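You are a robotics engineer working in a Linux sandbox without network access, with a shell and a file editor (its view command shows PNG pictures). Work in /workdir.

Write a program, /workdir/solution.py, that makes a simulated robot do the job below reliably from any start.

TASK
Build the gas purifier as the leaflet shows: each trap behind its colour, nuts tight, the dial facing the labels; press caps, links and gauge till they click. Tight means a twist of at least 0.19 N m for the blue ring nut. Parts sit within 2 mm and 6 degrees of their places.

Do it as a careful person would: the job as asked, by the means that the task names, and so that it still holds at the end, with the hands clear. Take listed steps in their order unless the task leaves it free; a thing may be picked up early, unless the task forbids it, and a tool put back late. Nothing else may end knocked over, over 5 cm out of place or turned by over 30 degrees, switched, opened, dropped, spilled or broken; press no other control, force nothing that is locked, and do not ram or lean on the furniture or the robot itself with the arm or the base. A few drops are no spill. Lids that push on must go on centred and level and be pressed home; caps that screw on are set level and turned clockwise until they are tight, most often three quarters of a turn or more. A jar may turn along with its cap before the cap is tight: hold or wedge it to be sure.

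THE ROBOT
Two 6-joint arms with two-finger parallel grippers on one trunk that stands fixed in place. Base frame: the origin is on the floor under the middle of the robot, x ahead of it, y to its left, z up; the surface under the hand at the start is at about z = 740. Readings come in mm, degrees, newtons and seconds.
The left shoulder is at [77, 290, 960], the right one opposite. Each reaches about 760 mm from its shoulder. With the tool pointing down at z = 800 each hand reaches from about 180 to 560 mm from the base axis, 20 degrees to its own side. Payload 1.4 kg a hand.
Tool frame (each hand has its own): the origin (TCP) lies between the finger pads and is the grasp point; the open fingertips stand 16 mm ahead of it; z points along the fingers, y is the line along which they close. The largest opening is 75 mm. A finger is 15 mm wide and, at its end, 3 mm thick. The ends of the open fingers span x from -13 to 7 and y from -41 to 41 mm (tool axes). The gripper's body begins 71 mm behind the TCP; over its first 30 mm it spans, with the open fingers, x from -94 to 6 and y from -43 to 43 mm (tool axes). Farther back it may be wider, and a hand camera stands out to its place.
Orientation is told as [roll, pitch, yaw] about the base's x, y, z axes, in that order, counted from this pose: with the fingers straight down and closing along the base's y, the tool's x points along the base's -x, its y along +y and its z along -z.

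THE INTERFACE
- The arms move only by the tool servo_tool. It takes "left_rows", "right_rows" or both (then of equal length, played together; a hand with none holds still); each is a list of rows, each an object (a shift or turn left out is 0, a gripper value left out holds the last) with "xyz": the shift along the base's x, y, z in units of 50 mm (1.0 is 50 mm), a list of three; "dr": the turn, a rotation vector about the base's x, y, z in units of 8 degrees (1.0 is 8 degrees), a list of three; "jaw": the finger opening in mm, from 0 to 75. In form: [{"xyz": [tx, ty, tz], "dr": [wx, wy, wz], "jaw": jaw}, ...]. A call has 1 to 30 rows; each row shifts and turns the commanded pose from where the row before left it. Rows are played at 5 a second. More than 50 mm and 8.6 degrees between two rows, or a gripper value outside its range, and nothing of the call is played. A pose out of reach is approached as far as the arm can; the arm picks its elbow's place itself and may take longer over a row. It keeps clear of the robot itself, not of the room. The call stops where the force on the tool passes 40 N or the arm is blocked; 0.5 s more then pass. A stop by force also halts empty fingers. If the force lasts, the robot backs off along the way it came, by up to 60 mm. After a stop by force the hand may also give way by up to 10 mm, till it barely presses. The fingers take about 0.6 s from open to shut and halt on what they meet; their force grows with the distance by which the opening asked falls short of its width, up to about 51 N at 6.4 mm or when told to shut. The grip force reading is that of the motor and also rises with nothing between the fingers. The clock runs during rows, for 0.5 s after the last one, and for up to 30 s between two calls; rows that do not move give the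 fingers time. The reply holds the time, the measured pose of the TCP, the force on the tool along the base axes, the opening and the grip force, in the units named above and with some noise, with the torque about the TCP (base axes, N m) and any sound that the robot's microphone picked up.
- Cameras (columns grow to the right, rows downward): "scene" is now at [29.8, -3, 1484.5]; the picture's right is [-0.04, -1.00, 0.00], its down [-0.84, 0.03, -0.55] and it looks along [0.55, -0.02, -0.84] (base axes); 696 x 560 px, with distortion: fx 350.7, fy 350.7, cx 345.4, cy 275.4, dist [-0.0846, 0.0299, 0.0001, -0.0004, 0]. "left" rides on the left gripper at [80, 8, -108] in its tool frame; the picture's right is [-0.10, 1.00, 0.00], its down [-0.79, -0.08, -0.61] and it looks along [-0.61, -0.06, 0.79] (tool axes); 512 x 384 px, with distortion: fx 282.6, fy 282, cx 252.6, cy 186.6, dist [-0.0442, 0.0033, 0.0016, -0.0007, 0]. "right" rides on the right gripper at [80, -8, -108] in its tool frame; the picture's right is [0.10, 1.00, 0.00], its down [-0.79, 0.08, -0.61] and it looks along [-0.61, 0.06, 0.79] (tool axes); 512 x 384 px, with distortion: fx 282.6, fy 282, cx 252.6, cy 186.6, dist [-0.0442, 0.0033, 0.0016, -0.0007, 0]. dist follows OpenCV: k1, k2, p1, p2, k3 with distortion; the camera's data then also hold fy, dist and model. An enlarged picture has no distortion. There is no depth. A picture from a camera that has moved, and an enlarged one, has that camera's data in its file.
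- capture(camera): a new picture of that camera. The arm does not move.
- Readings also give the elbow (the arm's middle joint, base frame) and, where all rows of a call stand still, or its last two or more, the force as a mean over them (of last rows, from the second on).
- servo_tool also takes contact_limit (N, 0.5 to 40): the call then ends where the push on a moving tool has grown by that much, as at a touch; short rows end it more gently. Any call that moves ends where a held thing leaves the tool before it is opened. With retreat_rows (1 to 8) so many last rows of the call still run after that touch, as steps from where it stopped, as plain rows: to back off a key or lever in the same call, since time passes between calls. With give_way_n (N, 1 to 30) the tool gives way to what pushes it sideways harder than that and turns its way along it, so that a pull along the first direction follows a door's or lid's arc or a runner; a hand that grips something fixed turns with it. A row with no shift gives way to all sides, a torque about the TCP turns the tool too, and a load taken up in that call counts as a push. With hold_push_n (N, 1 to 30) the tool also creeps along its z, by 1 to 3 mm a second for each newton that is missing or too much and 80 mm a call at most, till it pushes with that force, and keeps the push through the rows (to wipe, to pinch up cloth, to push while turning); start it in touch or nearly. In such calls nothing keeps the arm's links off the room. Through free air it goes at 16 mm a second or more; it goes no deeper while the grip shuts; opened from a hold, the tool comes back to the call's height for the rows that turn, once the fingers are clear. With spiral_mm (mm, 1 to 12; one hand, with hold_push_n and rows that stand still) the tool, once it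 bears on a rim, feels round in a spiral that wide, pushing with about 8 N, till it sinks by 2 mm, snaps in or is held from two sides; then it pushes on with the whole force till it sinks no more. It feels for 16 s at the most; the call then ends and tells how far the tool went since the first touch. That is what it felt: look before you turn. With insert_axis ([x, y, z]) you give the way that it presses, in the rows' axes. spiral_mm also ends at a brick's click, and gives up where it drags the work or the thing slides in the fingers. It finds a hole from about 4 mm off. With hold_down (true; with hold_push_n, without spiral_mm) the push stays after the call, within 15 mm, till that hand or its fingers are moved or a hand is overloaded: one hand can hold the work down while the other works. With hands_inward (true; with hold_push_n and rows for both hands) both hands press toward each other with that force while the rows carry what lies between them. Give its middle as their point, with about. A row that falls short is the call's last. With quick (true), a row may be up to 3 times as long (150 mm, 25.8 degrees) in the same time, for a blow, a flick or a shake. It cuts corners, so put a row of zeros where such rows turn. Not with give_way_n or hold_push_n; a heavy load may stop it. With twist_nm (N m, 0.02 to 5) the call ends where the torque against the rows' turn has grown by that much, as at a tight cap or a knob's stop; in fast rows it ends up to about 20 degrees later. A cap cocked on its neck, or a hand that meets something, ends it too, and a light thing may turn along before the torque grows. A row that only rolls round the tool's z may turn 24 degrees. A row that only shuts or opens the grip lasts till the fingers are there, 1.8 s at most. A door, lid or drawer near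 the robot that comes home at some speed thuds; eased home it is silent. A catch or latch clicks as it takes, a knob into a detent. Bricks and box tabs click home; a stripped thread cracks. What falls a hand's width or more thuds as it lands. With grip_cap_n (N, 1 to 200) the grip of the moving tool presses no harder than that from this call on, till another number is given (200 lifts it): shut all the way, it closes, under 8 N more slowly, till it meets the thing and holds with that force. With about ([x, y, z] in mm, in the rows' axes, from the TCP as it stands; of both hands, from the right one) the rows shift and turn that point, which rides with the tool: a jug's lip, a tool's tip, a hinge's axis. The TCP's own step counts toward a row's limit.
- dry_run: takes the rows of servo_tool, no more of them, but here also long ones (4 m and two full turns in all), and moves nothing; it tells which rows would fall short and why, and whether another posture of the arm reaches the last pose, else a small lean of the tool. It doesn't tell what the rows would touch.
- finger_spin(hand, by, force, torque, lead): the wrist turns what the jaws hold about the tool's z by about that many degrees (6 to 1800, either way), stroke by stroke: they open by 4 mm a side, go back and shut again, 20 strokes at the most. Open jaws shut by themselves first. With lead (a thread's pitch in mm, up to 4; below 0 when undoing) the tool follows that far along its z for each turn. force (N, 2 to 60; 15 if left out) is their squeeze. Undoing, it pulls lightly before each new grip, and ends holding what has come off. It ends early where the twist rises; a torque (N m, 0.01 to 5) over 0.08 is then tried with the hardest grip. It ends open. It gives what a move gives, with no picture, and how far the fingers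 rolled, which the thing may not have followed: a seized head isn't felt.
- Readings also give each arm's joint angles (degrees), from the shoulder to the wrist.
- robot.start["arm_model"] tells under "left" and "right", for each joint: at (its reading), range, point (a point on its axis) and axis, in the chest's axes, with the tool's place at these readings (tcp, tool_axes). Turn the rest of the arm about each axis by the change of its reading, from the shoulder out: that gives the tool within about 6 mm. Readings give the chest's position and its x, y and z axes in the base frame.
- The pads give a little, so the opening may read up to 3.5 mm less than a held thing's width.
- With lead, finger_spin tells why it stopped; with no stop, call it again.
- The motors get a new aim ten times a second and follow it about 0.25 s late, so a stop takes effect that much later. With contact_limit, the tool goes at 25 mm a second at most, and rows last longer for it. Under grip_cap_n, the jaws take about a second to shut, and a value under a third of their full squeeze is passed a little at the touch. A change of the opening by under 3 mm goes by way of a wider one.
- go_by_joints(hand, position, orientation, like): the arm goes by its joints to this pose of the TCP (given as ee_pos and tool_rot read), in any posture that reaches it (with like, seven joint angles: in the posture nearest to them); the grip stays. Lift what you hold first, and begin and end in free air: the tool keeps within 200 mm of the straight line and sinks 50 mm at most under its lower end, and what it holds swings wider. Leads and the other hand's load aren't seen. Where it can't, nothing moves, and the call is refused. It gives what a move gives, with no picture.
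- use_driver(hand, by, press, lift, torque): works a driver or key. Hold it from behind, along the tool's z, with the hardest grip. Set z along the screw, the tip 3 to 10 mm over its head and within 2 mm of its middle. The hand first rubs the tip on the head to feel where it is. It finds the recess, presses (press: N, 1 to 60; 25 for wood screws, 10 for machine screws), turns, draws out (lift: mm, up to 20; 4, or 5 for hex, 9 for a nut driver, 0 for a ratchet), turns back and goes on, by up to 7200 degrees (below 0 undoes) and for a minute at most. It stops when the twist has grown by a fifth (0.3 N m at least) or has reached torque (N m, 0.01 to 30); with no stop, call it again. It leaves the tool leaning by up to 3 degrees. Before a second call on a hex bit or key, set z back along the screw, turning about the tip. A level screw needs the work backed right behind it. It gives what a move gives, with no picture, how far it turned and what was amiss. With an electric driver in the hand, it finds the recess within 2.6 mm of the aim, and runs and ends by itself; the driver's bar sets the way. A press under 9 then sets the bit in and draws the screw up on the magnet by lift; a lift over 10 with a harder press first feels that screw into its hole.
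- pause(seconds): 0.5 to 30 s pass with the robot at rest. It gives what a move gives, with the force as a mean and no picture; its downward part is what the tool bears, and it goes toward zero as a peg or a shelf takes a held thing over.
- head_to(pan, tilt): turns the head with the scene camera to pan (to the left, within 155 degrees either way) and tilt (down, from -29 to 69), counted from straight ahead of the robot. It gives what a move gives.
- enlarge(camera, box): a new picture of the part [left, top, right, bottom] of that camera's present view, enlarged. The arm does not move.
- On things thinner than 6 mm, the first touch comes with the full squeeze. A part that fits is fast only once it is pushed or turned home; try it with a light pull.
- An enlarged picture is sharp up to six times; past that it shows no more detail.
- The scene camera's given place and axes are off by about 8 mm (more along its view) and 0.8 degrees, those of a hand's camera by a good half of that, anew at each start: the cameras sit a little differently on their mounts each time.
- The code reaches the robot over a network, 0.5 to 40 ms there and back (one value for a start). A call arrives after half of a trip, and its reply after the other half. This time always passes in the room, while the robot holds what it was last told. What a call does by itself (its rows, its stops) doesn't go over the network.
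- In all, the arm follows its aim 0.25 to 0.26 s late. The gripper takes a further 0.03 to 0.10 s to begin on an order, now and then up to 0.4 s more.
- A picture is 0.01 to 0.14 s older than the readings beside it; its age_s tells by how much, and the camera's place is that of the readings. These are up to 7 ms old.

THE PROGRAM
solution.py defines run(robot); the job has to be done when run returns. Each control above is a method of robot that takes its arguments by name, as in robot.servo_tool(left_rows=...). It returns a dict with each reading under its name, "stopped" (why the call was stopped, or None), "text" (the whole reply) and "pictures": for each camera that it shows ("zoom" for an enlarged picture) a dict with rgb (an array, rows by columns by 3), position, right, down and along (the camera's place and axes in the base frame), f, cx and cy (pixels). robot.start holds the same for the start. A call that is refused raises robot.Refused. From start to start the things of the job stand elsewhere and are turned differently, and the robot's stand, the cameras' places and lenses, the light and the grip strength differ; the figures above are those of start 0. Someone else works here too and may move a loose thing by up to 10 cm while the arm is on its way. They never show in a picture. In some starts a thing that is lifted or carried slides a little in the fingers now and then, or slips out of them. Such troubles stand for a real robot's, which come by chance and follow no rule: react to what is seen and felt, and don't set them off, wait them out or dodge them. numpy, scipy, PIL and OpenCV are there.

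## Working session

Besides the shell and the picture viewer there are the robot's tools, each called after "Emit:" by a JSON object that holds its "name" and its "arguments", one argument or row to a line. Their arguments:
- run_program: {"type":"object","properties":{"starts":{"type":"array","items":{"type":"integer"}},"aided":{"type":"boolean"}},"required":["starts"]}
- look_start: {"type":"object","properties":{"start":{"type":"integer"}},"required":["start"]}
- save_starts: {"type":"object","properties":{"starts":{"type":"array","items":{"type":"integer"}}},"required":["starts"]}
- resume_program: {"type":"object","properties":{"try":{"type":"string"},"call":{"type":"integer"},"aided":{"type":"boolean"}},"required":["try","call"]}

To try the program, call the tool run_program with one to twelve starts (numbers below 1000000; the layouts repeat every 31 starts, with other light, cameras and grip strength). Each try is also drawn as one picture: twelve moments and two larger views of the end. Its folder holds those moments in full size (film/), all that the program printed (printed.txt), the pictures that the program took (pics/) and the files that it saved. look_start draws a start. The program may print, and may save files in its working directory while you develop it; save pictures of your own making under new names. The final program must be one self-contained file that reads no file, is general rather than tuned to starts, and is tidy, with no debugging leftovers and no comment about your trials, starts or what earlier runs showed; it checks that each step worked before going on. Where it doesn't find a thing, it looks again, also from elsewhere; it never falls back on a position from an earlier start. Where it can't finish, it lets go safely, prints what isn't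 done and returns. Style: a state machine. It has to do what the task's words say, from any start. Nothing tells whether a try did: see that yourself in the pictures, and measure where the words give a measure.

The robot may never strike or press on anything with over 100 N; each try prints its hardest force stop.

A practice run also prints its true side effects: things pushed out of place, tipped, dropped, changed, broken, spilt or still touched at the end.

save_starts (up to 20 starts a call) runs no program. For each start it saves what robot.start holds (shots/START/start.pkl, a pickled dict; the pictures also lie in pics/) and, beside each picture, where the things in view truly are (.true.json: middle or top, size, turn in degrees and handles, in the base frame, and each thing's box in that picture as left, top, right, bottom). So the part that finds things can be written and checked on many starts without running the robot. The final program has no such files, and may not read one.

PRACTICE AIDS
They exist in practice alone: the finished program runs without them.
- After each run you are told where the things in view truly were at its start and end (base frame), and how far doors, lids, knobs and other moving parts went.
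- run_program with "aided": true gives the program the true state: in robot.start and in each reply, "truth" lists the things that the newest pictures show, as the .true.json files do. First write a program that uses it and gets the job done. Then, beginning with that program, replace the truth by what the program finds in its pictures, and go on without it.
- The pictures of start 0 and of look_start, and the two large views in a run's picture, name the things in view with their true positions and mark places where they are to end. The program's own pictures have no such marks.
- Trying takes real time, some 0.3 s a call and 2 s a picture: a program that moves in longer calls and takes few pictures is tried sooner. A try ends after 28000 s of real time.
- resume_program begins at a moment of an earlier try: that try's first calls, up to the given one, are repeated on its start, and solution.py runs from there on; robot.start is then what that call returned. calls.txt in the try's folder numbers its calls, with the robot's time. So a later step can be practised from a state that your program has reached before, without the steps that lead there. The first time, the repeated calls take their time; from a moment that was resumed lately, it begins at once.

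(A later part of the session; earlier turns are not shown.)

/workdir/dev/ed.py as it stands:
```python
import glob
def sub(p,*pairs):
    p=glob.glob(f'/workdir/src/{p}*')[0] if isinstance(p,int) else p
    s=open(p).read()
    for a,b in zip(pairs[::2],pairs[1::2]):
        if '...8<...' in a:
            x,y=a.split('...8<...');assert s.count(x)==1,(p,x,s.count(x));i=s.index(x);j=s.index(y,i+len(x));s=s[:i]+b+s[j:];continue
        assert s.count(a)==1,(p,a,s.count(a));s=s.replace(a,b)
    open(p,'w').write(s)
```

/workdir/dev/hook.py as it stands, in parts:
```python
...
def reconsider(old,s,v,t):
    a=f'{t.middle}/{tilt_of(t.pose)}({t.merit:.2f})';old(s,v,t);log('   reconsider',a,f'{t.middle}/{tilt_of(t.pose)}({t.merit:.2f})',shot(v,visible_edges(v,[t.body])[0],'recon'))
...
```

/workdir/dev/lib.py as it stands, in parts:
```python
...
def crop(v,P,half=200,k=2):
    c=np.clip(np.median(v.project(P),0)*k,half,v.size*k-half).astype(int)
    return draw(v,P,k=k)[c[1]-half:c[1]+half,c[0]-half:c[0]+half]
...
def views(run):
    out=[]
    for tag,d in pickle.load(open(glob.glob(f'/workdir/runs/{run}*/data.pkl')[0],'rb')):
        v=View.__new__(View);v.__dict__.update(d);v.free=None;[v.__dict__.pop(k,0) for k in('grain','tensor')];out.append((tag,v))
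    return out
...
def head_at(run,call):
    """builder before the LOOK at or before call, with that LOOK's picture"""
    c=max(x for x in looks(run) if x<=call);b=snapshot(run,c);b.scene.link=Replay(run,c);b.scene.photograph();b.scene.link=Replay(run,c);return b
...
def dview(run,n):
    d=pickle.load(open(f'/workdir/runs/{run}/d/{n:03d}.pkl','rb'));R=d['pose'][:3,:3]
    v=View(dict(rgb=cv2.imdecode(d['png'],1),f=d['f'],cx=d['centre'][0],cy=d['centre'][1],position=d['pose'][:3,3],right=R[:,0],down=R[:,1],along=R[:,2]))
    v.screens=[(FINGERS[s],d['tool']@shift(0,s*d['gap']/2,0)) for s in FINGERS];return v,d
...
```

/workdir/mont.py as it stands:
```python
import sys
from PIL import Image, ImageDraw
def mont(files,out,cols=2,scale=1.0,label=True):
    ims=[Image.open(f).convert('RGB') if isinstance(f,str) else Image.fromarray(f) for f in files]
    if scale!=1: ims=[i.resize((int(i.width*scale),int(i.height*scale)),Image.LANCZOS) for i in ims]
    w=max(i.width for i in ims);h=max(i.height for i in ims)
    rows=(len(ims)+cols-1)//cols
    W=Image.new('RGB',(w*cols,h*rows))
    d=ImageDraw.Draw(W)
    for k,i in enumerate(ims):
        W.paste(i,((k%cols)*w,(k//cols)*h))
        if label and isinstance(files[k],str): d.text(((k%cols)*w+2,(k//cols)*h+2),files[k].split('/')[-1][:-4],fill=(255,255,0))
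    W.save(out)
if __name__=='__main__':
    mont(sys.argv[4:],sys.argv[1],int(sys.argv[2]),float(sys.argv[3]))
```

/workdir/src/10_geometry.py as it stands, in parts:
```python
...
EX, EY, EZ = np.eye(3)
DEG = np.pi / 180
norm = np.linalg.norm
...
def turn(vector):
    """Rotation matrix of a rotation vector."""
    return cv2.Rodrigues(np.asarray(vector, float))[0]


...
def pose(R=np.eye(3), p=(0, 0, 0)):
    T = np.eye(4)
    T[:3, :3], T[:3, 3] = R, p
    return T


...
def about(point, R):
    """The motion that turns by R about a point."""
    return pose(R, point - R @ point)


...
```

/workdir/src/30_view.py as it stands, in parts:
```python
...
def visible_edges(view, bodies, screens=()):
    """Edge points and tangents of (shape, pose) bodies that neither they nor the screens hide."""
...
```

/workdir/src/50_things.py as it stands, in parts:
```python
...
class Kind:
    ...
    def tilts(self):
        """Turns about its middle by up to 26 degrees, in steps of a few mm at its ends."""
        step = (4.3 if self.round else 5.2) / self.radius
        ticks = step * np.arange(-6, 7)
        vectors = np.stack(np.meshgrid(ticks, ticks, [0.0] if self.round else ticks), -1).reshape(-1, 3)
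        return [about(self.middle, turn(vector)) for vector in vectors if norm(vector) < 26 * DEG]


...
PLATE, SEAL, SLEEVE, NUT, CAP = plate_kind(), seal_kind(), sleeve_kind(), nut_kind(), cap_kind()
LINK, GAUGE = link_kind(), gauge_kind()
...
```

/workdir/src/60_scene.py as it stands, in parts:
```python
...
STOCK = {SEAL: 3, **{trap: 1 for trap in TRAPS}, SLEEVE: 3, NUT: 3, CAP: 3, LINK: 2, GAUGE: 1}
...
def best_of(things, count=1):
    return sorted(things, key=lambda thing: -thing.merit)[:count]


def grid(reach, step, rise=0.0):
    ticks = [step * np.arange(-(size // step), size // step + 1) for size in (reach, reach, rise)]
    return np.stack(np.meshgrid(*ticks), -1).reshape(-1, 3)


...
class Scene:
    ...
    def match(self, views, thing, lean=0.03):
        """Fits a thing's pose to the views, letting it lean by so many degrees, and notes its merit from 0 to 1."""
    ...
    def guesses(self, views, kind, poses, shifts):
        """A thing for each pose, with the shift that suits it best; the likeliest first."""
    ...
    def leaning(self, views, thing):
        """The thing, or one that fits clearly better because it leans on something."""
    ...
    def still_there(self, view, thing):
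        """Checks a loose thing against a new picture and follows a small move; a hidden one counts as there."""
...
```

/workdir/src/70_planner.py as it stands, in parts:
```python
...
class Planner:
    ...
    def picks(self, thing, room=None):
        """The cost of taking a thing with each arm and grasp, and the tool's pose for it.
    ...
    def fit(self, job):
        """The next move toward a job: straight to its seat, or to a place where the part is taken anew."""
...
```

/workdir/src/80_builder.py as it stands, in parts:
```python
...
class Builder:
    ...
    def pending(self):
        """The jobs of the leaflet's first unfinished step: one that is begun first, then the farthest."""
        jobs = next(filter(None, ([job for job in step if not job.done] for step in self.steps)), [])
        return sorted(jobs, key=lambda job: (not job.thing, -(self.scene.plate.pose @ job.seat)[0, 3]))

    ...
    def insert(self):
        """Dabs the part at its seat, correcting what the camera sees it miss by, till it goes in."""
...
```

View /tmp/a.jpg

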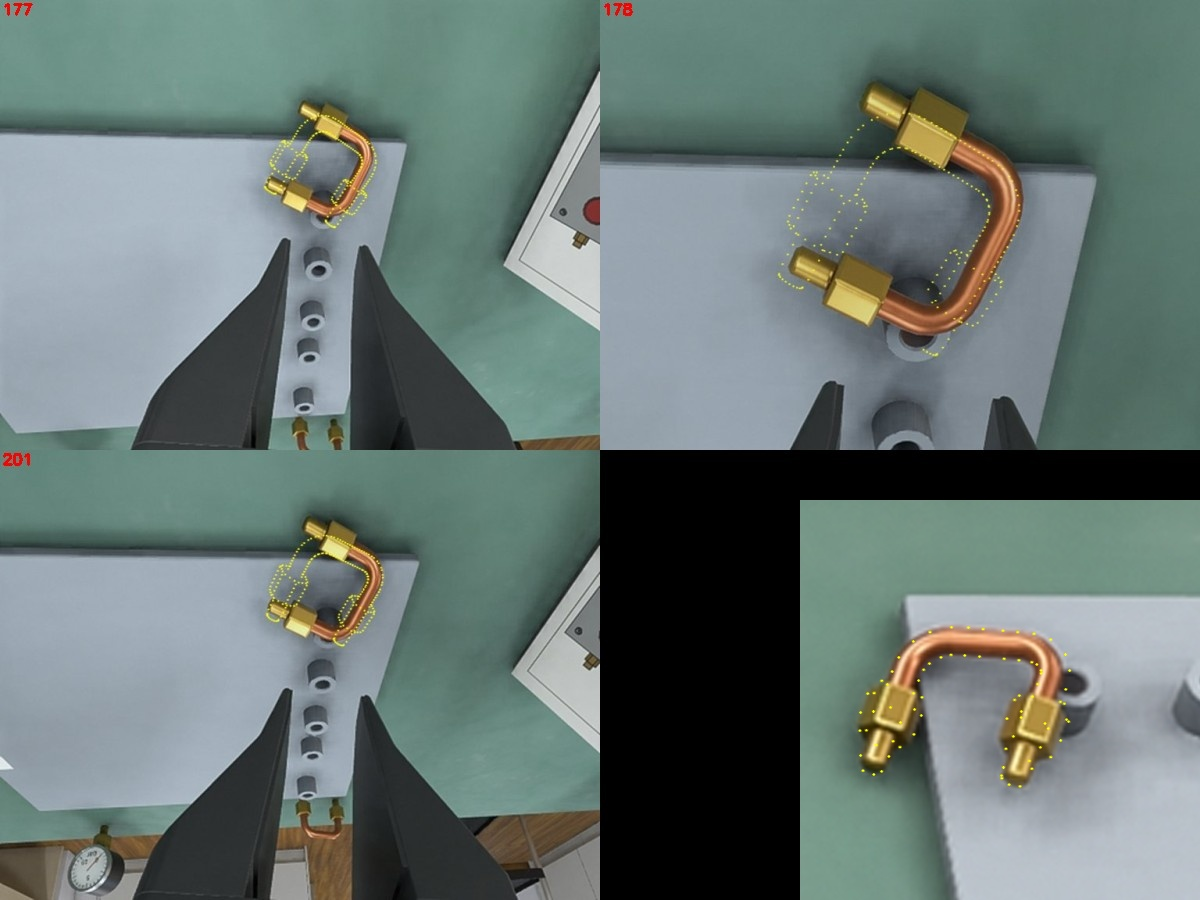

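```bash
cd /workdir && PYTHONPATH=dev python3 - <<'E'
from ed import sub
sub(50,'''

class Thing:''','''
    def attitudes(self):
        """All the ways it can be turned about its middle, in steps of some mm at its ends."""
        step = (5 if self.round else 8.5) / self.radius
        count = int(4 * np.pi / step ** 2)
        ups = [turn(2.4 * i * EZ) @ turn(np.arccos(1 - (2 * i + 1) / count) * EY) for i in range(count)]
        return [about(self.middle, up @ turn(roll * EZ)) for up in ups
                for roll in np.arange(0, 2 * np.pi / len(self.turns), 7 if self.round else step)]


class Thing:''')
sub(60,'''    def leaning(self, views, thing):
...8<...    # ---- searching a picture''','''    def leaning(self, views, thing, anyhow=False):
        """The thing, or one that fits clearly better because it leans on something: a little, or anyhow."""
        kind, tried = thing.kind, [copy(thing)]
        shifts = grid(7.5, 2.5, 12.5 * (len(views) > 1)) * (1, 1, 1 + 0.6 * anyhow)
        ray = thing.middle - views[0].eye
        shifts[:, :2] += shifts[:, 2:] * ray[:2] / ray[2]
        for base in [thing.pose, thing.reversed][:1 if anyhow or kind in (SEAL, LINK) else 2]:
            poses = base @ (kind.attitudes() if anyhow else kind.tilts())
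            tried += self.guesses(views, kind, poses, shifts)[:12 if anyhow else 3]
        return best_of([self.match(views, other, 10) for other in tried] + [thing])[0]

''','''        best = self.leaning(views, best_of(found)[0])
''','''        best = self.leaning(views, best_of(found)[0])
        if best.merit < 0.27:
            best = best_of([best, self.leaning(views, self.leaning(views, Thing(thing.kind, thing.pose), anyhow=True))])[0]
''')
E
cd dev; cat > /tmp/t.py <<'E'
import sys;sys.path.insert(0,'/workdir/dev')
from lib import *
from f1 import pitch_of
import time
b=head_at('041_start149',1530);sc=b.scene
l=min([t for t in sc.loose if t.kind is LINK],key=lambda t:norm(t.middle-(590,-247,771)))
v,d=dview('041_start149',178);t=time.time();sc.reconsider(v,l);print(time.time()-t,l.middle,np.degrees(np.arccos(l.pose[2,2])),l.merit,l.lean/DEG)
cv2.imwrite('/tmp/a.jpg',np.hstack([crop(x,visible_edges(x,[l.body])[0][::2],180,k)[...,::-1] for x,k in((v,1),(sc.view,3))]))
print(sc.still_there(sc.view,l),l.merit,l.middle,[len(k.attitudes()) for k in STOCK])
m=b.planner.fit(b.pending()[0]);print(m.thing is l,b.planner.picks(l)[0].min())
E
python3 /tmp/t.py
```

```text
0.9854309558868408 [ 602.5  -251.24  755.06] 77.95734073702224 0.35452416640468104 34.96717348052124
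True 0.32329949438574335 [ 602.5  -251.24  755.06] [164, 1180, 1180, 1180, 1217, 436, 250, 1507, 4750]
False 3.334080245682546
```

View /tmp/a.jpg

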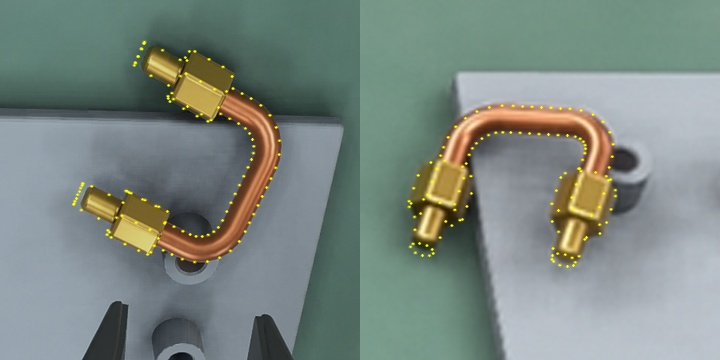

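```bash
cd /workdir && W=150 ./R 041_start154 60 300 3; grep -h -B12 "seal sits badly" runs/041*/log.txt | grep "see_load\|MOVE" | cut -c1-130
```

```text
 gap 34.00
 see_load #16 0.58/109 [1.5 0.7 -1.3][4 0.1 0.1] true[-0.4 1.1 -1]5
SETBACK CARRY the seal sits badly in the fingers gap34.0
MOVE seal left cost6.6 g4 [512 77 803] p0>0 table [360 80 739] 
 see_load #18 0.64/112 [0.2 0.1 -0.4][0.2 0.4 0] true[2.9 1.5 0.8]0
SET_DOWN c87
 miss [-1.5 -0.6 6.9][-0.1 0.2 -0.2] #19 0.62/112 F [-0.3 0.2 0.2] true[0.2 0.7 -0.6]0
 miss [0.1 0.7 4][-0.1 0 -0.4] #20 0.61/112 F [0.4 0.9 6] true[0.6 0.3 -0.7]0
MOVE seal left cost5.1 g5 [360 81 742] p8>8 seat [513 76 768] 
 reconsider [360.3 81 741.7]/0(0.79) [360.4 80.9 741.7]/0(0.80) #23
 #24 approach 0.75/134 [-0.2 0.1 0.7][-0.1 -0.1 -0]
 gap 34.30
 see_load #25 0.64/112 [-0.4 0.2 -0.1][0.1 -0.3 0] true[-2 -2.7 -0.1]1
INSERT c121
 miss [0.6 1.9 14.6][0.1 -0.1 0.1] #26 0.64/110 F [0.5 -0.1 -0.1] true[0.4 0.1 0.9]0
 miss [0.1 -0.9 7.4][0.3 -0.4 0] #27 0.63/110 F [1.5 0.5 3.1] true[0.9 -0.1 0.1]0
 #29 check 0.67/69 [-0 0 0.6][0.3 -0 -0]
MOVE seal left cost6.1 g7 [351 300 757] p24>24 seat [512 -8 768] 
 #32 approach 0.79/132 [-0.5 -0.2 0.9][-0 -0.1 0]
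 gap 34.70
 see_load #33 0.66/95 [-0.1 0.6 -1.3][3 -0.8 -0.4] true[-1.6 0.2 -0.3]3
SETBACK CARRY the seal sits badly in the fingers gap34.7
 plate 0.78 -green trap(0.12) MISSING green trap #34
MOVE seal left cost8.0 g7 [512 -9 805] p24>24 table [360 80 739] 
 see_load #35 0.70/95 [0.2 0 -0.3][-0 0 -0] true[1.6 -0.8 0.2]0
SET_DOWN c172
 miss [-1.6 1.3 5][0.1 1 -0.8] #36 0.72/95 F [0.5 0.2 0.2] true[1.3 0.8 -0.7]1
 miss [-0.8 -0.3 4.1][0 0.5 -0.8] #37 0.69/95 F [-0.5 1.3 6.8] true[0.6 0.4 -0.8]1
 plate 0.78 +green trap[429 375 794]/1(0.59) #38
MOVE seal right cost6.1 g7 [360 80 742] p24>24 seat [512 -8 768] 
 reconsider [360 79.7 741.7]/0(0.78) [359.7 79.9 741.8]/0(0.79) #40
 #41 approach 0.76/134 [-0.4 -0.1 0.5][0.1 -0.1 -0]
 gap 33.30
 see_load #42 0.75/104 [-0 0.2 0.3][-0.2 -0.1 0] true[-0.6 2.5 0.3]0
INSERT c206
 miss [-1 -1.3 13.8][-0.2 0.1 0.1] #43 0.71/104 F [-0.1 0 0] true[-0 -0.7 -0.3]1
 miss [0.2 1.1 9.5][-0.1 -0 -0.1] #44 0.67/104 F [-1.4 -0.9 3.1] true[0.8 -0.1 -0]0
 miss [-0.4 -0.5 6.9][0 -0.3 0.3] #45 0.64/96 F [-0.6 -0.8 1.8] true[0.5 -0.5 -0.4]0
 #47 check 0.70/59 [0 0.1 -0.2][0.4 -0.7 -0]
MOVE seal left cost7.3 g8 [351 376 757] p31>31 seat [512 -92 768] 
 #50 approach 0.69/133 [-0.8 -0.4 1][0 -0.1 -0]
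 gap 34.70
 see_load #51 0.60/84 [0.2 0 -1.5][-2 -0.9 0.2] true[-1.3 -0.1 -0.5]3
SETBACK CARRY the seal sits badly in the fingers gap34.7
MOVE seal left cost7.2 g8 [511 -94 805] p31>31 table [300 -120 739] 
 see_load #53 0.62/84 [0.1 -0 -0.2][0.1 -0 -0] true[1.2 -0.3 -0.3]0
SET_DOWN c260
 miss [0.1 0.7 6.4][0.5 0.3 1] #54 0.67/87 F [0 0.5 1.7] true[-1.4 0.6 -0.1]1
 miss [0.5 -2 3.1][-0.1 -0.3 1] #55 0.69/84 F [0.2 0.6 2.4] true[-0.8 1.4 -0.8]0
MOVE seal right cost5.1 g5 [301 -122 742] p8>8 seat [512 -92 768] 
 reconsider [300.8 -122.2 741.7]/0(0.77) [300.7 -122 741.8]/0(0.78) #58
 #59 approach 0.74/134 [-0.2 0.1 0.6][0.1 -0 -0]
 gap 34.60
 see_load #60 0.63/112 [0.6 0.3 -0.3][-0.5 -0.7 0] true[-2.8 2.7 -0.9]1
INSERT c294
 miss [-1 0.5 14][-0.1 0.4 0.2] #61 0.59/112 F [0 0.2 -0.4] true[-0.1 -0.5 0.5]0
 miss [0.1 -0.7 9][-0.2 -0 -0.1] #62 0.60/112 F [0.1 0.8 2.2] true[-0.1 -0.4 0.5]0
 miss [0.8 1.9 9.5][-0.1 0.2 0.2] #63 0.63/112 F [-0.1 0.3 3] true[0.2 -0.9 -0]0
MOVE seal left cost6.1 g7 [408. 232. 757.] p24>24 seat [544.  -1. 768.] 
   see_load #31 0.67/99 [-0.6  0.7 -1.1][ 4.5 -0.7 -0.5] true[-3.1  0.3 -0.9]4
MOVE seal left cost7.1 g8 [407. 308. 757.] p31>31 seat [544.  -1. 768.] 
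   see_load #44 0.62/85 [-0.1  0.4 -1.1][ 2.3 -0.7 -0.3] true[-1.8  0.4 -2.1]2
MOVE seal left cost6.5 g7 [447. 273. 757.] p24>24 seat [540. -14. 768.] 
   see_load #16 0.71/103 [-0.3  0.6 -1.1][ 4.  -0.8 -0.3] true[-0.3  0.9 -1.6]3
MOVE seal left cost5.3 g4 [363. 358. 757.] p0>0 seat [308.  20. 768.] 
   see_load #36 0.55/113 [-0.3  0.8 -1.2][4.2 0.  0.2] true[0.9 0.8 1.5]5
MOVE seal left cost4.9 g5 [401. 251. 757.] p8>8 seat [399. -65. 768.] 
   see_load #27 0.63/112 [ 0.3  0.4 -0.7][ 2.2 -0.3  0. ] true[-1.   0.9 -0. ]2
MOVE seal left cost4.8 g5 [354. 379. 757.] p8>8 seat [426.   0. 768.] 
   see_load #29 0.61/108 [ 0.5 -0.2 -0.7][-3.5 -0.8  0.1] true[-1.2 -0.   0.6]3
MOVE seal left cost5.1 g4 [352. 227. 757.] p0>0 seat [342.   2. 768.] 
   see_load #47 0.57/108 [-0.1 -0.2 -1.4][-3.6  0.1 -0. ] true[-0.2 -2.2 -0.2]4
MOVE seal left cost5.8 g6 [448. 327. 757.] p16>16 seat [406. -85. 768.] 
   see_load #33 0.68/107 [-0.7  0.6 -0.7][ 3.1 -0.6 -0.3] true[-2.2  0.4 -0.5]3
MOVE seal left cost7.1 g8 [401. 265. 757.] p31>31 seat [548. -16. 768.] 
   see_load #16 0.62/88 [-0.1 -0.4 -1.7][-4.4 -0.7  0.5] true[-0.9  1.7 -1.8]5
MOVE seal left cost5.5 g4 [351. 224. 757.] p0>0 seat [513.  76. 768.] 
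   see_load #16 0.58/109 [ 1.5  0.7 -1.3][4.  0.1 0.1] true[-0.4  1.1 -1. ]5
MOVE seal left cost6.1 g7 [351. 300. 757.] p24>24 seat [512.  -8. 768.] 
   see_load #33 0.66/95 [-0.1  0.6 -1.3][ 3.  -0.8 -0.4] true[-1.6  0.2 -0.3]3
MOVE seal left cost7.3 g8 [351. 376. 757.] p31>31 seat [512. -92. 768.] 
   see_load #51 0.60/84 [ 0.2  0.  -1.5][-2.  -0.9  0.2] true[-1.3 -0.1 -0.5]3
```

```bash
cd /workdir && W=140 ./R 041_start153 175 420 4 | grep -v "absorb"; echo; W=140 ./R 041_start153 490 600 10
```

```text
MOVE seal left cost4.9 g4 [443 496 757] p0>0 seat [395 98 768] 
 #36 approach 0.70/135 [-0.4 0.4 -0][0.1 -0 -0]
 gap 34.00
 see_load #37 0.59/113 [-2.8 0.5 -0.2][2 0.1 0.2] true[0.7 2.7 1.6]2
INSERT c196
 miss [-0.3 -0.3 13.3][-0.4 0.1 -0.5] #38 0.61/109 F [0.9 0.8 -0.2] true[-0.2 -0.3 1.2]0
 miss [-0.1 -0.8 8.1][-0.1 0.1 -0.2] #39 0.61/104 F [0.2 0 2.3] true[-0.5 -0.8 1.4]0
 #41 check 0.60/74 [0.2 -0.1 4.5][3.8 4.6 -0]
SETBACK CHECK the seal does not sit at its seat gap47.0
 plate 0.77 MISSING seal #42
INSPECT c220
 plate 0.77 -seal(0.19) MISSING seal #44
SEARCH c233
 reconsider [399.6 99.2 761.7]/0(0.00) [395.1 98.6 769.8]/0(0.49) #46
 reconsider [399.6 99.2 761.7]/0(0.00) [394.5 97.9 772.8]/14(0.50) #48
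SETBACK SEARCH not found: seal gap47.0
 plate 0.77 MISSING seal #65
INSPECT c301
 plate 0.77 -seal(0.00) MISSING seal #67
SEARCH c314
 reconsider [399.6 99.2 761.7]/0(0.00) [395 98.6 769.9]/0(0.51) #69
 reconsider [399.6 99.2 761.7]/0(0.00) [394 98.4 774.1]/10(0.47) #71
SETBACK SEARCH not found: seal gap47.0
 plate 0.77 MISSING seal #88
INSPECT c382
MOVE black trap left cost1.4 g12 [525 450 793] p24>24 seat [563 106 773] 
 #92 approach 0.84/239 [1 0.5 -0.8][0.1 -0.2 0]
 gap 28.60
 see_load #93 0.65/207 [-0.9 0.1 0.2][-0.8 -0.1 0] true[1.1 2.8 -2.1]2
INSERT c409
 miss [-4.9 2.9 5.9][0.5 0.9 0.5] #94 0.63/204 F [0.2 -0.1 0.7] true[-0.4 0.9 0.1]1
 miss [1 -0.9 0][0.3 0.2 0.3] #95 0.68/183 F [1.3 0.2 -0.1] true[-0.7 1.7 -0]1
 #97 check 0.74/245 [0.4 -0.5 0.5][-0.1 -0.7 0]

 #113 check 0.72/260 [0.7 0.2 -0][-0.6 -0.4 0]
MOVE sleeve left cost7.0 g6 [356 382 785] p38>38 seat [562 106 778] 
 #116 approach 0.42/402 [-0.5 0.3 1.4][-0.3 0.3 0]
 gap 34.60
 see_load #117 0.59/367 [-1.6 -0.2 1.5][1.3 -5 0.4] true[-3 1.6 -4.5]1
INSERT c517
 miss [-0.6 6.1 87.4][1 0.7 0.4] #118 0.52/402 F [2.2 0.6 -0.2] true[0.4 -4.8 -1.3]5
 miss [2.8 -13.6 89][-3.6 -0.6 0.4] #119 0.46/401 F [1.3 0 4.3] true[-0.4 -1.6 0.1]8
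 miss [-0.5 -2.2 86.1][-0 0 -0.2] #120 0.42/402 F [2.2 1 2.9] true[0.1 -2.3 1]6
 see_load #121 0.37/401 [-0.3 0.4 -0.8][-3.1 -3.8 -0.8] true[2.3 -4.1 1.6]7
 miss [-2.4 1.5 87.3][2 2.6 -1.8] #122 0.37/401 F [1.7 0.9 4.3] true[2 -4.3 0.9]7
 miss [2.4 -4.9 86.3][-3.2 -1.2 -1.5] #123 0.31/317 F [1.5 1.3 4.7] true[2.1 -5 1.9]11
 miss [5.1 -4 87.4][-3.4 -3.4 1.3] #124 0.35/332 F [1.8 1.1 3.2] true[0.2 -4 0.8]9
 miss [-2.7 0.3 86.7][-1 0.8 0.7] #125 0.48/400 F [1 0.4 4.9] true[0.6 -4.6 1.4]7
 miss [-0.7 3.2 88][0.2 -0.1 1.1] #126 0.37/399 F [0.7 1.1 4.3] true[1.4 -6.5 0.1]8
 miss [1.3 -7.4 87.4][-3.8 -0.7 1.1] #127 0.33/400 F [1.7 1.9 3.8] true[-0.1 -2 0.8]10
 miss [-2.7 2.1 78.8][-1.1 0.5 0.8] #128 0.41/378 F [0.9 0.2 0.8] true[-0.3 -1.5 1.3]6
SETBACK INSERT the left arm is held back gap34.6
MOVE sleeve left cost7.8 g6 [560 109 902] p38>38 seat [562 106 778] 
 see_load #130 0.50/400 [0.7 0.8 -2.2][-3.2 -1.8 1.4] true[0.3 -0.9 -2.3]3
INSERT c565
 miss [-0.5 0.1 89.5][0 0.2 -2.2] #131 0.55/389 F [0.4 -0.9 0.1] true[0.8 0.4 -0.4]0
 miss [-1 0.5 74.4][0.2 0.3 -2] #132 0.53/362 F [0.9 -0.5 -0.5] true[1.2 0.3 -1.3]0
 #134 check 0.53/322 [0.2 -0.2 -2.2][0.3 -0.7 -0]
MOVE sleeve left cost3.4 g12 [604 423 793] p24>24 seat [478 102 778] 
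 #137 approach 0.60/384 [-1 0 0.9][0.3 -0.3 0]
 gap 34.80
 see_load #138 0.47/329 [-1.5 0.3 -0.2][-1.3 -0.6 0.5] true[4.5 -0.3 -1.2]1
```

```bash
cd /workdir && W=140 ./R 041_start153 660 1000 3; W=140 ./R 041_start153 1200 1260 3
```

```text
MOVE nut left cost4.6 g13 [461 -113 757] p31>31 seat [562 106 772] 
 #153 approach 0.65/238 [0.3 -0.1 -0.1][-0 -0.1 0]
 gap 54.60
 see_load #154 0.57/212 [-0.2 0.3 -0.2][0 0.2 -0] true[-0.8 -2.8 -1.1]1
INSERT c676
 miss [-1 3 83.8][0.2 0.7 0.4] #155 0.60/201 F [-0.9 -0.7 -0.1] true[-0.7 -0.5 0.2]1
 miss [-1.5 -1 73][0.3 0.4 0.4] #156 0.62/185 F [0.6 1.1 -0.6] true[-0 -0.5 0]0
 #158 check 0.55/191 [0.3 0.4 -0.2][-0.2 0.1 0]
MOVE nut left cost6.6 g6 [562 106 781] p38>38 seat [562 106 769] stroke20
TIGHTEN c699
SETBACK TIGHTEN the fingers missed the nut gap34.7
MOVE nut left cost6.8 g7 [562 106 781] p28>28 seat [562 106 769] stroke20
TIGHTEN c730
SETBACK TIGHTEN the fingers missed the nut gap35.1
MOVE nut left cost7.4 g7 [563 106 781] p28>28 seat [563 106 769] stroke20
TIGHTEN c781
 turned 570.00 true[0.5 0.5 0.4]0
MOVE nut left cost7.6 g7 [563 106 779] p28>28 seat [563 106 769] stroke20
TIGHTEN c949
SETBACK TIGHTEN the fingers missed the nut gap34.7
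MOVE nut left cost7.7 g17 [563 106 778] p54>54 seat [563 106 769] stroke30
TIGHTEN c985
SETBACK TIGHTEN the fingers missed the nut gap33.9
MOVE nut right cost4.6 g13 [462 -189 757] p31>31 seat [479 103 772] 
 #182 approach 0.03/239 [3.8 3.4 1][-0 -0 -0]
SETBACK APPROACH the nut is not where it was gap72.1
 plate 0.63 +nut[519 -216 757]/0(0.67) #183
MOVE nut right cost5.2 g13 [519 -216 757] p31>31 seat [479 103 772] 
 reconsider [519.5 -215.8 757.1]/0(0.67) [519.4 -215.7 757.4]/0(0.68) #185
 #186 approach 0.64/238 [-0 0.1 -0][-0.1 -0.1 0]
 gap 54.50
 see_load #187 0.61/211 [0.2 0.1 -0.4][-0.1 -0.5 0] true[-2.7 -1.2 -1.4]1
INSERT c1245
 miss [-2.6 -1.4 85.1][-0.5 0.5 0.1] #188 0.63/199 F [-0.5 0.3 0.5] true[-0.5 -0.7 -0.1]1
 miss [0.2 -1.5 72.6][-0.3 0.2 0.2] #189 0.64/184 F [0.4 1.2 -0.5] true[-0.3 -0.6 0.4]0
 #191 check 0.58/191 [0.3 0.2 -0.1][0 0.1 -0]
```

```bash
cd /workdir && ./V 041_start153 4 320 41 43 48 89 117 118 123 130 160 161 164 165 && cat dev/q.py; sed -n '/TIGHTEN c699/,/TIGHTEN c781/p' runs/041_start153/log.txt | cut -c1-120
```

```text
import sys;sys.path.insert(0,'/workdir/dev')
from lib import *
def qs(run,a,b_,side):
    b=snapshot(run,a);arm=[x for x in b.arms if x.side==side][0];last=0
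    for c,f in zooms(run).items():
        if a<=c<b_:
            T=cam_of(f[:-4]+'.json')
            if T[2,3]>1400 or norm(T-last)<.2: continue
            last=T;T=T@inverse(arm.given_mount);print(c,(solve(arm.sign,T)/DEG).round(1),T[:3,3].round(1))
if __name__=='__main__': qs(sys.argv[1],int(sys.argv[2]),int(sys.argv[3]),sys.argv[4])
TIGHTEN c699 t726
   #160 absorb 0.57/2037 [-0.1 -1.9  2.7][-0.4  0.1 -0.1]
   #161 absorb 0.63/1469 [-0.1 -0.3 -1. ][-0.   0.1 -0. ]
SETBACK TIGHTEN the fingers missed the nut gap34.7
RECOVER c718 t750
LOOK c721 t754
   plate 0.62   #162
CHOOSE c730 t758
MOVE nut left cost6.8 g7 [562. 106. 781.] p28>28 seat [562. 106. 769.] stroke20
TIGHTEN c730 t758
   #163 absorb 0.56/2259 [ 0.8 -0.2  1. ][ 0.  -0.1 -0. ]
   #164 absorb 0.61/1672 [-0.3 -0.4 -1.6][ 0.2  0.2 -0. ]
SETBACK TIGHTEN the fingers missed the nut gap35.1
RECOVER c769 t805
LOOK c772 t810
   plate 0.62   #165
CHOOSE c781 t814
MOVE nut left cost7.4 g7 [563. 106. 781.] p28>28 seat [563. 106. 769.] stroke20
TIGHTEN c781 t814
```

View /tmp/a.jpg

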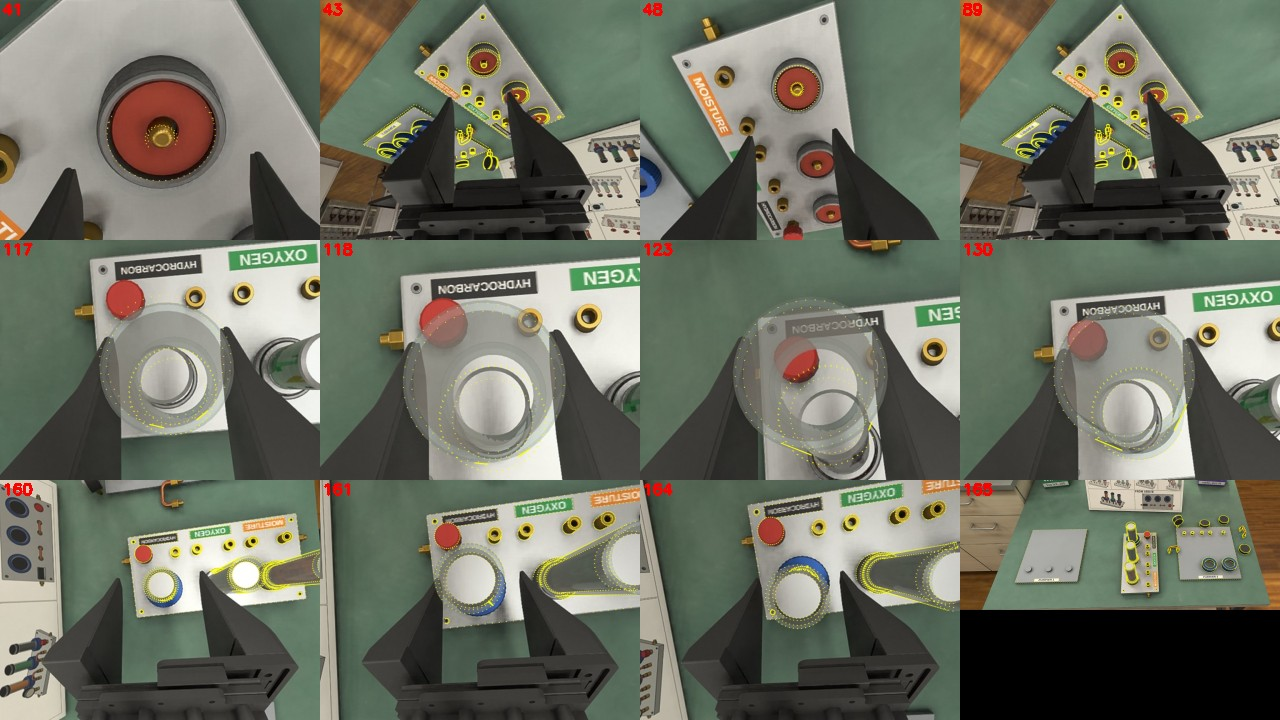

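```bash
cd /workdir && sed -n '699,720p' runs/041_start153/calls.txt | cut -c1-200; python3 dev/q.py 041_start153 690 790 left; python3 dev/q.py 041_start153 940 1000 left;  python3 dev/q.py 041_start153 510 570 left; sed -n '/TIGHTEN c985/,/APPROACH c1213/p' runs/041_start153/log.txt | cut -c1-120; grep -h "MOVE nut.*stroke\|turned" runs/041*/log.txt | awk '/MOVE/{m=$3" "$5" "$NF} /turned/{printf "%s:%d; ", m, $2}'
```

```text
699 726.2 s enlarge
700 727.7 s servo_tool
701 728.4 s go_by_joints
702 732.3 s servo_tool
703 732.3 s enlarge
704 734.9 s servo_tool
705 734.9 s enlarge
706 736.5 s servo_tool
707 737.4 s servo_tool
708 739.0 s servo_tool
709 739.9 s servo_tool
710 740.8 s servo_tool
711 741.9 s servo_tool
712 743.1 s servo_tool
713 744.8 s servo_tool
714 745.7 s servo_tool
715 746.6 s servo_tool
716 747.7 s servo_tool
717 748.8 s servo_tool
718 750.0 s servo_tool
719 750.7 s go_by_joints
720 751.9 s servo_tool
690 [-24.8  44.8 -16.3  28.2   4.1  -3.1] [558.9  80.1 858.7]
703 [ -8.6  56.5 -37.8  62.1 -36.6 -97.1] [559.7  88.5 905.7]
705 [ -9.   62.3 -29.7  49.3 -36.9 -97.4] [556.2  85.2 822.9]
734 [-11.3  58.4 -46.5  69.2 -26.9 -99.1] [562.5  83.3 908. ]
736 [-11.4  61.4 -34.5  54.5 -27.  -99. ] [561.5  81.9 830.4]
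785 [-11.4  58.1 -46.2  69.1 -26.6 -99. ] [562.2  83.6 908. ]
787 [-11.4  61.1 -33.9  54.  -26.8 -99.1] [561.5  83.1 829.6]
953 [-11.3  58.5 -46.8  69.2 -26.6 -99. ] [563.7  84.1 907.6]
955 [-11.4  62.2 -35.3  54.7 -27.  -98.9] [562.6  82.5 826.5]
989 [-12.5  48.5 -27.8  45.  -50.2  65.9] [564.2  84.1 904.7]
991 [-12.2  53.7 -18.7  30.9 -50.3  66.2] [564.1  86.  824.8]
516 [  -9.1   54.1  -44.2   70.6  -36.3 -100.5] [555.8  85.4 953.2]
519 [  -7.9   54.6  -39.4   64.8  -42.3 -100.3] [559.4  85.3 942.5]
522 [  -8.7   54.5  -37.2   60.8  -45.4 -101.2] [559.8  73.6 943.2]
525 [  -8.3   54.1  -38.1   63.1  -42.9 -100.1] [558.5  80.7 942.9]
528 [  -8.    53.9  -36.8   61.5  -44.4 -100.2] [559.4  80.9 942.8]
532 [  -7.6   51.8  -30.2   53.4  -47.9 -100.4] [559.7  79.3 942.9]
535 [  -7.8   52.   -31.8   55.9  -45.9 -100.3] [559.5  81.  942.5]
538 [ -7.9  54.6 -37.9  63.3 -44.7 -99.8] [557.5  82.  942.4]
541 [  -7.7   53.7  -36.    61.2  -45.1 -100. ] [558.2  82.5 942.7]
544 [  -7.7   53.8  -34.8   59.3  -47.  -100.2] [558.5  80.  942.1]
547 [ -7.5  54.  -35.7  62.  -43.7 -99.4] [556.3  86.8 935. ]
564 [ -8.2  55.  -43.2  68.8 -42.1 -99.9] [557.5  83.  955.4]
567 [  -7.9   52.7  -34.9   59.9  -44.1 -100.4] [558.8  82.2 944.1]
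TIGHTEN c985 t1042
   #172 absorb 0.45/884 [ 0.7  2.4 -1.1][-0.2 -0.3 -0.1]
   #173 absorb 0.46/1003 [ 0.7  1.9 -0.9][0.  0.2 0.2]
SETBACK TIGHTEN the fingers missed the nut gap33.9
RECOVER c1006 t1072
LOOK c1009 t1076
   plate 0.63   #174
CHOOSE c1018 t1081
MOVE nut left cost7.9 g6 [563. 106. 778.] p38>38 seat [563. 106. 769.] stroke15
TIGHTEN c1018 t1081
   #175 absorb 0.56/1983 [-1.8 -3.5  2.8][-0.1 -0.1 -0.3]
   #176 absorb 0.62/1470 [ 0.  -0.7 -1.3][0.1 0.2 0.1]
   turned 964.00 true[-0.  -0.9 -1. ]0
LOOK c1177 t1258
   plate 0.62   #177
CHOOSE c1186 t1262
MOVE nut left cost7.6 g6 [563. 107. 777.] p38>38 seat [563. 107. 769.] stroke20
TIGHTEN c1186 t1262
   #178 absorb 0.56/2014 [0.  0.8 1.2][-0.  -0.2 -0.1]
   #179 absorb 0.63/1503 [ 0.9  2.  -1.3][0.1 0.2 0.3]
   turned 974.00 true[-0.  -0.9 -0.9]0
LOOK c1204 t1286
   plate 0.63   #180
CHOOSE c1213 t1290
MOVE nut right cost4.6 g13 [ 462. -189.  757.] p31>31 seat [479. 103. 772.] 
APPROACH c1213 t1290
right g17 stroke90:1026; right g17 stroke30:750; right g17 stroke30:926; left g17 stroke90:1028; right g17 stroke35:900; right g17 stroke35:944; left g7 stroke25:600; left g7 stroke25:890; left g7 stroke60:991; left g7 stroke40:957; left g17 stroke25:600; left g17 stroke25:886; right g17 stroke70:1005; right g7 stroke40:967; right g17 stroke30:750; right g17 stroke30:906; right g7 stroke55:1014; left g17 stroke90:1026; right g17 stroke30:750; right g17 stroke30:931; right g17 stroke50:989; right g7 stroke55:986; left g17 stroke35:900; left g17 stroke35:944; left g17 stroke85:1034; left g17 stroke30:750; left g17 stroke30:931; left g17 stroke30:750; left g17 stroke30:935; left g7 stroke50:985; left g17 stroke35:900; left g17 stroke35:966; right g6 stroke25:600; right g6 stroke25:890; right g6 stroke55:1006; right g17 stroke35:900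; right g17 stroke40:928; left g17 stroke90:1026; right g17 stroke30:750; right g17 stroke30:920; left g17 stroke55:994; right g6 stroke20:450; right g6 stroke20:839; right g7 stroke50:985; left g7 stroke20:570; left g6 stroke15:964; left g6 stroke20:974; left g6 stroke25:600; left g6 stroke20:876; left g7 stroke75:1024; left g17 stroke90:1030; right g17 stroke30:750; right g17 stroke30:935; right g17 stroke85:1022; 
```

```bash
cd /workdir && W=140 ./R 041_start145 1700 1936 3 | grep -v "reconsider\|gap 3\|approach 0"
```

```text
MOVE gauge right cost2.9 g170 [453 -429 769] p25>0 seat [498 -70 762] 
 see_load #236 0.68/149 [1.2 0.4 1.1][-23.7 -0.7 0] 
INSERT c1726
 miss [-2 1.9 11.1][18.5 2.4 0.1] #237 0.66/149 F [2.4 1.6 -0.1] 
 miss [-0.3 1.1 5.2][19.1 2.4 -0.1] #238 0.69/141 F [1.3 1 1.3] 
PRESS c1732
SETBACK PRESS the gauge does not click gap38.8
MOVE gauge right cost4.6 g170 [499 -79 796] p24>0 seat [497 -70 762] 
 see_load #240 0.66/148 [0 0 0][-0.5 0.1 -0.1] 
INSERT c1755
 miss [-2.1 1.1 11.3][18 2.4 0.2] #241 0.64/149 F [0.8 1.5 -0.9] 
 miss [0.1 0.9 6.5][18.8 2.1 0.1] #242 0.69/141 F [-1 -0.3 0.9] 
 miss [0.1 -2.9 10.9][18.9 2 -0] #243 0.66/147 F [0.9 0.9 2.7] 
PRESS c1767
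SETBACK PRESS the gauge does not click gap38.8
MOVE gauge right cost6.1 g170 [498 -79 796] p24>0 seat [497 -70 762] 
 see_load #246 0.68/149 [-0 0 0.1][-0.5 0.1 -0.1] 
INSERT c1790
 miss [-3.2 1.2 10.4][18.4 2.6 0.1] #247 0.66/147 F [1.2 1.6 -1] 
 miss [-0.2 1.1 5.1][19.1 2.5 0.2] #248 0.67/141 F [1.8 3.2 2.5] 
PRESS c1796
SETBACK PRESS the gauge does not click gap38.8
MOVE gauge right cost8.3 g170 [498 -79 796] p24>0 seat [497 -70 762] 
 see_load #250 0.68/149 [-0 -0 0.1][-0.6 0.1 -0.1] 
INSERT c1819
 miss [-2.6 1.4 9.9][18.6 2.6 0.1] #251 0.66/147 F [1.7 1.1 -1.3] 
 miss [1.8 -0.6 10.1][19 2 0.2] #252 0.68/141 F [1.3 0.9 3] 
 miss [-0.3 1.2 4.9][19 2.3 0.1] #253 0.69/141 F [-3 -0.4 0.5] 
PRESS c1828
SETBACK PRESS the gauge does not click gap38.8
MOVE gauge right cost9.5 g170 [498 -79 796] p24>0 seat [497 -70 762] 
 see_load #255 0.67/149 [-0.1 -0 0.1][-0.5 0.1 -0] 
INSERT c1851
 miss [-0.9 0.9 12.6][18.6 2.3 0.2] #256 0.68/149 F [0.7 -0.2 -0.9] 
 miss [-0.2 1.1 5.1][19.3 2.2 0.1] #257 0.69/141 F [-2.6 -1 1] 
PRESS c1857
SETBACK PRESS the gauge does not click gap38.8
MOVE gauge right cost10.1 g170 [498 -79 796] p24>0 table [400 -260 748] 
 see_load #259 0.68/149 [0 -0 -0][-0.6 0.1 0] 
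SET_DOWN c1880
 miss [-1.3 1.3 5.5][0.1 0.1 0.1] #260 0.71/149 F [0.3 0.6 -0.9] 
 miss [-1.3 -1.4 0.7][0.3 0.7 -0.1] #261 0.70/149 F [-1 1.2 0.4] 
MOVE gauge right cost3.4 g31 [400 -262 779] p15>15 seat [497 -70 762] 
 gap 20.40
 see_load #266 0.55/113 [-0.7 0.6 0][0.6 -0.1 0.5] 
INSERT c1913
 miss [-2.8 0.2 11.2][-0.6 0.5 0.4] #267 0.72/87 F [0.3 0.3 -0.1] 
 miss [-0.7 -0.4 1.3][-0.2 0.4 0.2] #268 0.71/88 F [-0.5 0 3.9] 
PRESS c1919
 ! heard: snap
 r [-0.6 1.8 1.6][0.1 0.2 0.4] 20.40 [0.4 0.3 0.7]
 r [0.4 1.5 1.6][0.2 0 0.3] 45.40 [0.2 0.6 0.4]
 r [-2.7 1.2 9.9][-0 0.7 0.4] 45.40 [0.6 0.1 -0.5]
 r [-2.7 1.2 9.9][-0 0.7 0.4] 45.40 [0.6 0.1 -0.5]
 r [-4.1 -0.2 35.2][-0.2 1.2 0.4] 45.40 [1.1 0.1 -1.6]
 #270 check 0.67/153 [0.2 0 0.6][-0.2 -0 0.8]
```

```bash
cd /workdir && W=140 ./R 041_start151 1480 1880 3 | grep -v "reconsider\|gap [0-9]\|approach 0\|STOP"; grep -m1 "hand on something" runs/041_start151/log.txt
```

```text
MOVE link right cost10.9 g15 [512 -429 749] p34>44 seat [578 27 762] 
 see_load #208 0.65/215 [-0.2 -0.1 1][-1.9 -7.6 -0.9] 
INSERT c1505
 miss [-2.9 1.2 12][-0.4 0.1 0.4] #209 0.64/206 F [-1.1 -0.5 -0.3] 
 miss [1 0.1 3.4][0.7 3.8 0.1] #210 0.68/172 F [1.3 1.2 0.7] 
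PRESS c1511
SETBACK PRESS stopped in row 4 (right hand): the arm was blocked (hand on something outsi gap43.9
MOVE link right cost11.3 g15 [580 27 785] p35>44 seat [578 27 762] 
 see_load #212 0.62/213 [0.1 -0.1 0.2][0.1 -3.7 -0.2] 
INSERT c1531
 miss [-4.2 2.8 13.6][0.1 0.3 0.6] #213 0.63/206 F [0 -0.1 0.7] 
 miss [1.1 0.1 1.1][0.8 3.9 0.2] #214 0.70/156 F [-0.4 -0.2 3.2] 
PRESS c1537
SETBACK PRESS stopped in row 4 (right hand): the arm was blocked; the commanded pose is n gap43.9
MOVE link right cost11.4 g15 [581 27 783] p35>44 table [440 80 740] 
 see_load #216 0.71/207 [0.3 -0.1 -0.2][0.2 -4 -0.2] 
SET_DOWN c1557
 miss [-3.6 0.1 4][-0.6 0.6 0.3] #217 0.69/206 F [-0.2 -0.1 0.2] 
 miss [0.2 -1.4 1.5][-0.6 0.4 -0.2] #218 0.69/206 F [0.6 0.2 -1.7] 
 plate 0.67 -link(0.02) +link[458 95 746]/102(0.39) #219
MOVE link left cost14.8 g20 [458 95 746] p12>12 table [564 453 745] 
 see_load #223 0.65/230 [-1.9 0.1 -1.3][-0.2 1.7 -0.3] 
SET_DOWN c1588
 miss [-1.4 1.7 4.9][-0.2 0.2 0.2] #224 0.61/214 F [0.2 0.1 0.3] 
 miss [0.1 -2 0.5][-0.2 -0.1 0.4] #225 0.60/214 F [-0.3 0.2 2.4] 
MOVE link left cost12.5 g16 [564 433 748] p30>49 seat [578 27 762] 
 see_load #230 0.61/220 [1.8 0.2 2.1][1.2 -8.6 0.1] 
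INSERT c1620
 miss [-2.8 0.6 12.6][0.4 0.8 0.1] #231 0.58/207 F [0.8 -0.9 0.2] 
 miss [1.6 0.2 6.6][-0.3 1.3 0.2] #232 0.67/176 F [1.7 -0.5 2.5] 
 miss [-2.4 -1.2 8.9][0.1 2.6 0.1] #233 0.64/184 F [-0.7 0.7 4.3] 
PRESS c1638
 ! heard: snap
 r [1.4 -0.1 0.4][0 -0.7 0.5] 44.30 [-0.1 0.3 0.2]
 r [1.3 -0.3 0.4][-0 -0.7 0.5] 74.90 [-0.4 0.7 0.5]
 r [-0.5 1.2 10.2][0.2 -0.3 0.6] 74.90 [-0.3 1.1 -0.3]
 r [-0.5 1.2 10.2][0.2 -0.3 0.6] 74.90 [-0.3 1.1 -0.3]
 r [-1.7 2.2 35.2][0.2 -0.2 0.6] 74.90 [0.4 0.2 -0.7]
 #238 check 0.63/178 [-0.1 0.2 0.4][-0 -0.9 0.3]
MOVE link right cost14.6 g3 [622 -424 750] p23>8 table [511 -449 745] 
 see_load #243 0.70/201 [0.2 0 2.3][-0.2 1.4 -0.4] 
SET_DOWN c1669
 miss [-0.3 -0 5.9][-0.2 0.2 -0.2] #244 0.63/195 F [1.1 0.4 -0.5] 
 miss [-0.6 -0.3 -0.6][0.2 0.3 0.2] #245 0.63/195 F [-1 0.9 1.6] 
MOVE link right cost10.8 g15 [513 -428 748] p34>44 seat [578 -57 762] 
 see_load #250 0.66/215 [1.8 -0.2 2.5][-1.4 -8 -0.4] 
INSERT c1701
 miss [-6.7 0.5 8.9][-0.5 1.7 0.1] #251 0.64/200 F [-0.6 0.1 1.3] 
 miss [0.9 0.1 2.8][0.5 3 0.2] #252 0.74/172 F [2.3 1.3 0.8] 
PRESS c1707
SETBACK PRESS stopped in row 4 (right hand): the arm was blocked; the commanded pose is n gap43.8
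MOVE link right cost10.9 g15 [580 -57 785] p33>44 table [440 -160 740] 
 see_load #254 0.68/217 [0.3 -0 -0.2][0 -4.1 -0.2] 
SET_DOWN c1728
 miss [-3.3 0.6 4.5][-0.4 0.9 -0.2] #255 0.67/206 F [0.4 -0.7 -0.6] 
 miss [-1.3 -1.4 0.6][-0.1 0.9 -0.1] #256 0.68/206 F [0.5 0.5 0.6] 
 miss [-0.2 -0.8 0.9][-0.2 0.7 -0.1] #257 0.67/206 F [-0.1 0.6 -0.7] 
 plate 0.65 -link(0.07) +link[463 -162 747]/103(0.39) #258
MOVE link right cost17.1 g20 [463 -162 747] p13>12 table [564 -449 745] 
SETBACK CARRY stopped in row 17 (right hand): the held thing left the tool; the commanded gap0.1
 plate 0.66 +link[532 -349 755]/102(0.43) #262
MOVE link right cost14.4 g20 [532 -349 755] p12>12 table [564 -449 745] 
 see_load #266 0.68/231 [-0.4 -0.1 -0.2][-0 -0.4 -0.2] 
SET_DOWN c1784
 miss [-0.9 1.3 7][-1.2 0.2 0] #267 0.67/214 F [0.4 -0.1 0.2] 
 miss [-0.7 -0.9 0.8][0 -0 -0.1] #268 0.63/214 F [0.9 0.4 3.1] 
MOVE link right cost11.6 g16 [563 -432 748] p30>49 seat [578 -57 762] 
 see_load #273 0.66/219 [-0.7 -0.2 1][-2.2 -9.1 -1.3] 
INSERT c1816
 miss [-3.5 2.5 12.9][-0.4 -0 -0] #274 0.63/207 F [0.2 -0.4 -0.3] 
 miss [1.5 -0.1 6.9][1 2.5 0.5] #275 0.68/176 F [0.8 1.3 2.8] 
 miss [1 0.2 2.4][0.6 2.6 0] #276 0.74/172 F [1.9 1.2 -0.5] 
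PRESS c1825
SETBACK PRESS stopped in row 4 (right hand): the arm was blocked (hand on something outsi gap44.0
MOVE link right cost11.2 g16 [580 -57 784] p31>48 table [500 -260 748] 
 see_load #278 0.68/211 [0.1 -0 -0.7][0.3 5.3 -0.1] 
SET_DOWN c1845
 miss [-4 1.5 3.3][0 -0.3 0.1] #279 0.69/211 F [-0.3 -0.8 0.6] 
 miss [-1.9 -1.4 0.5][-0.3 0.8 0] #280 0.69/211 F [0.6 0.3 -0.1] 
 miss [-0.8 -0.8 0.6][-0 0.8 -0] #281 0.69/211 F [0.7 0.4 0.3] 
MOVE link right cost2.9 g90 [500 -260 768] p20>20 seat [578 -57 762] 
  ! STOP stopped in row 4 (right hand): the arm was blocked (hand on something outside); the commanded pose is now the measured one
```

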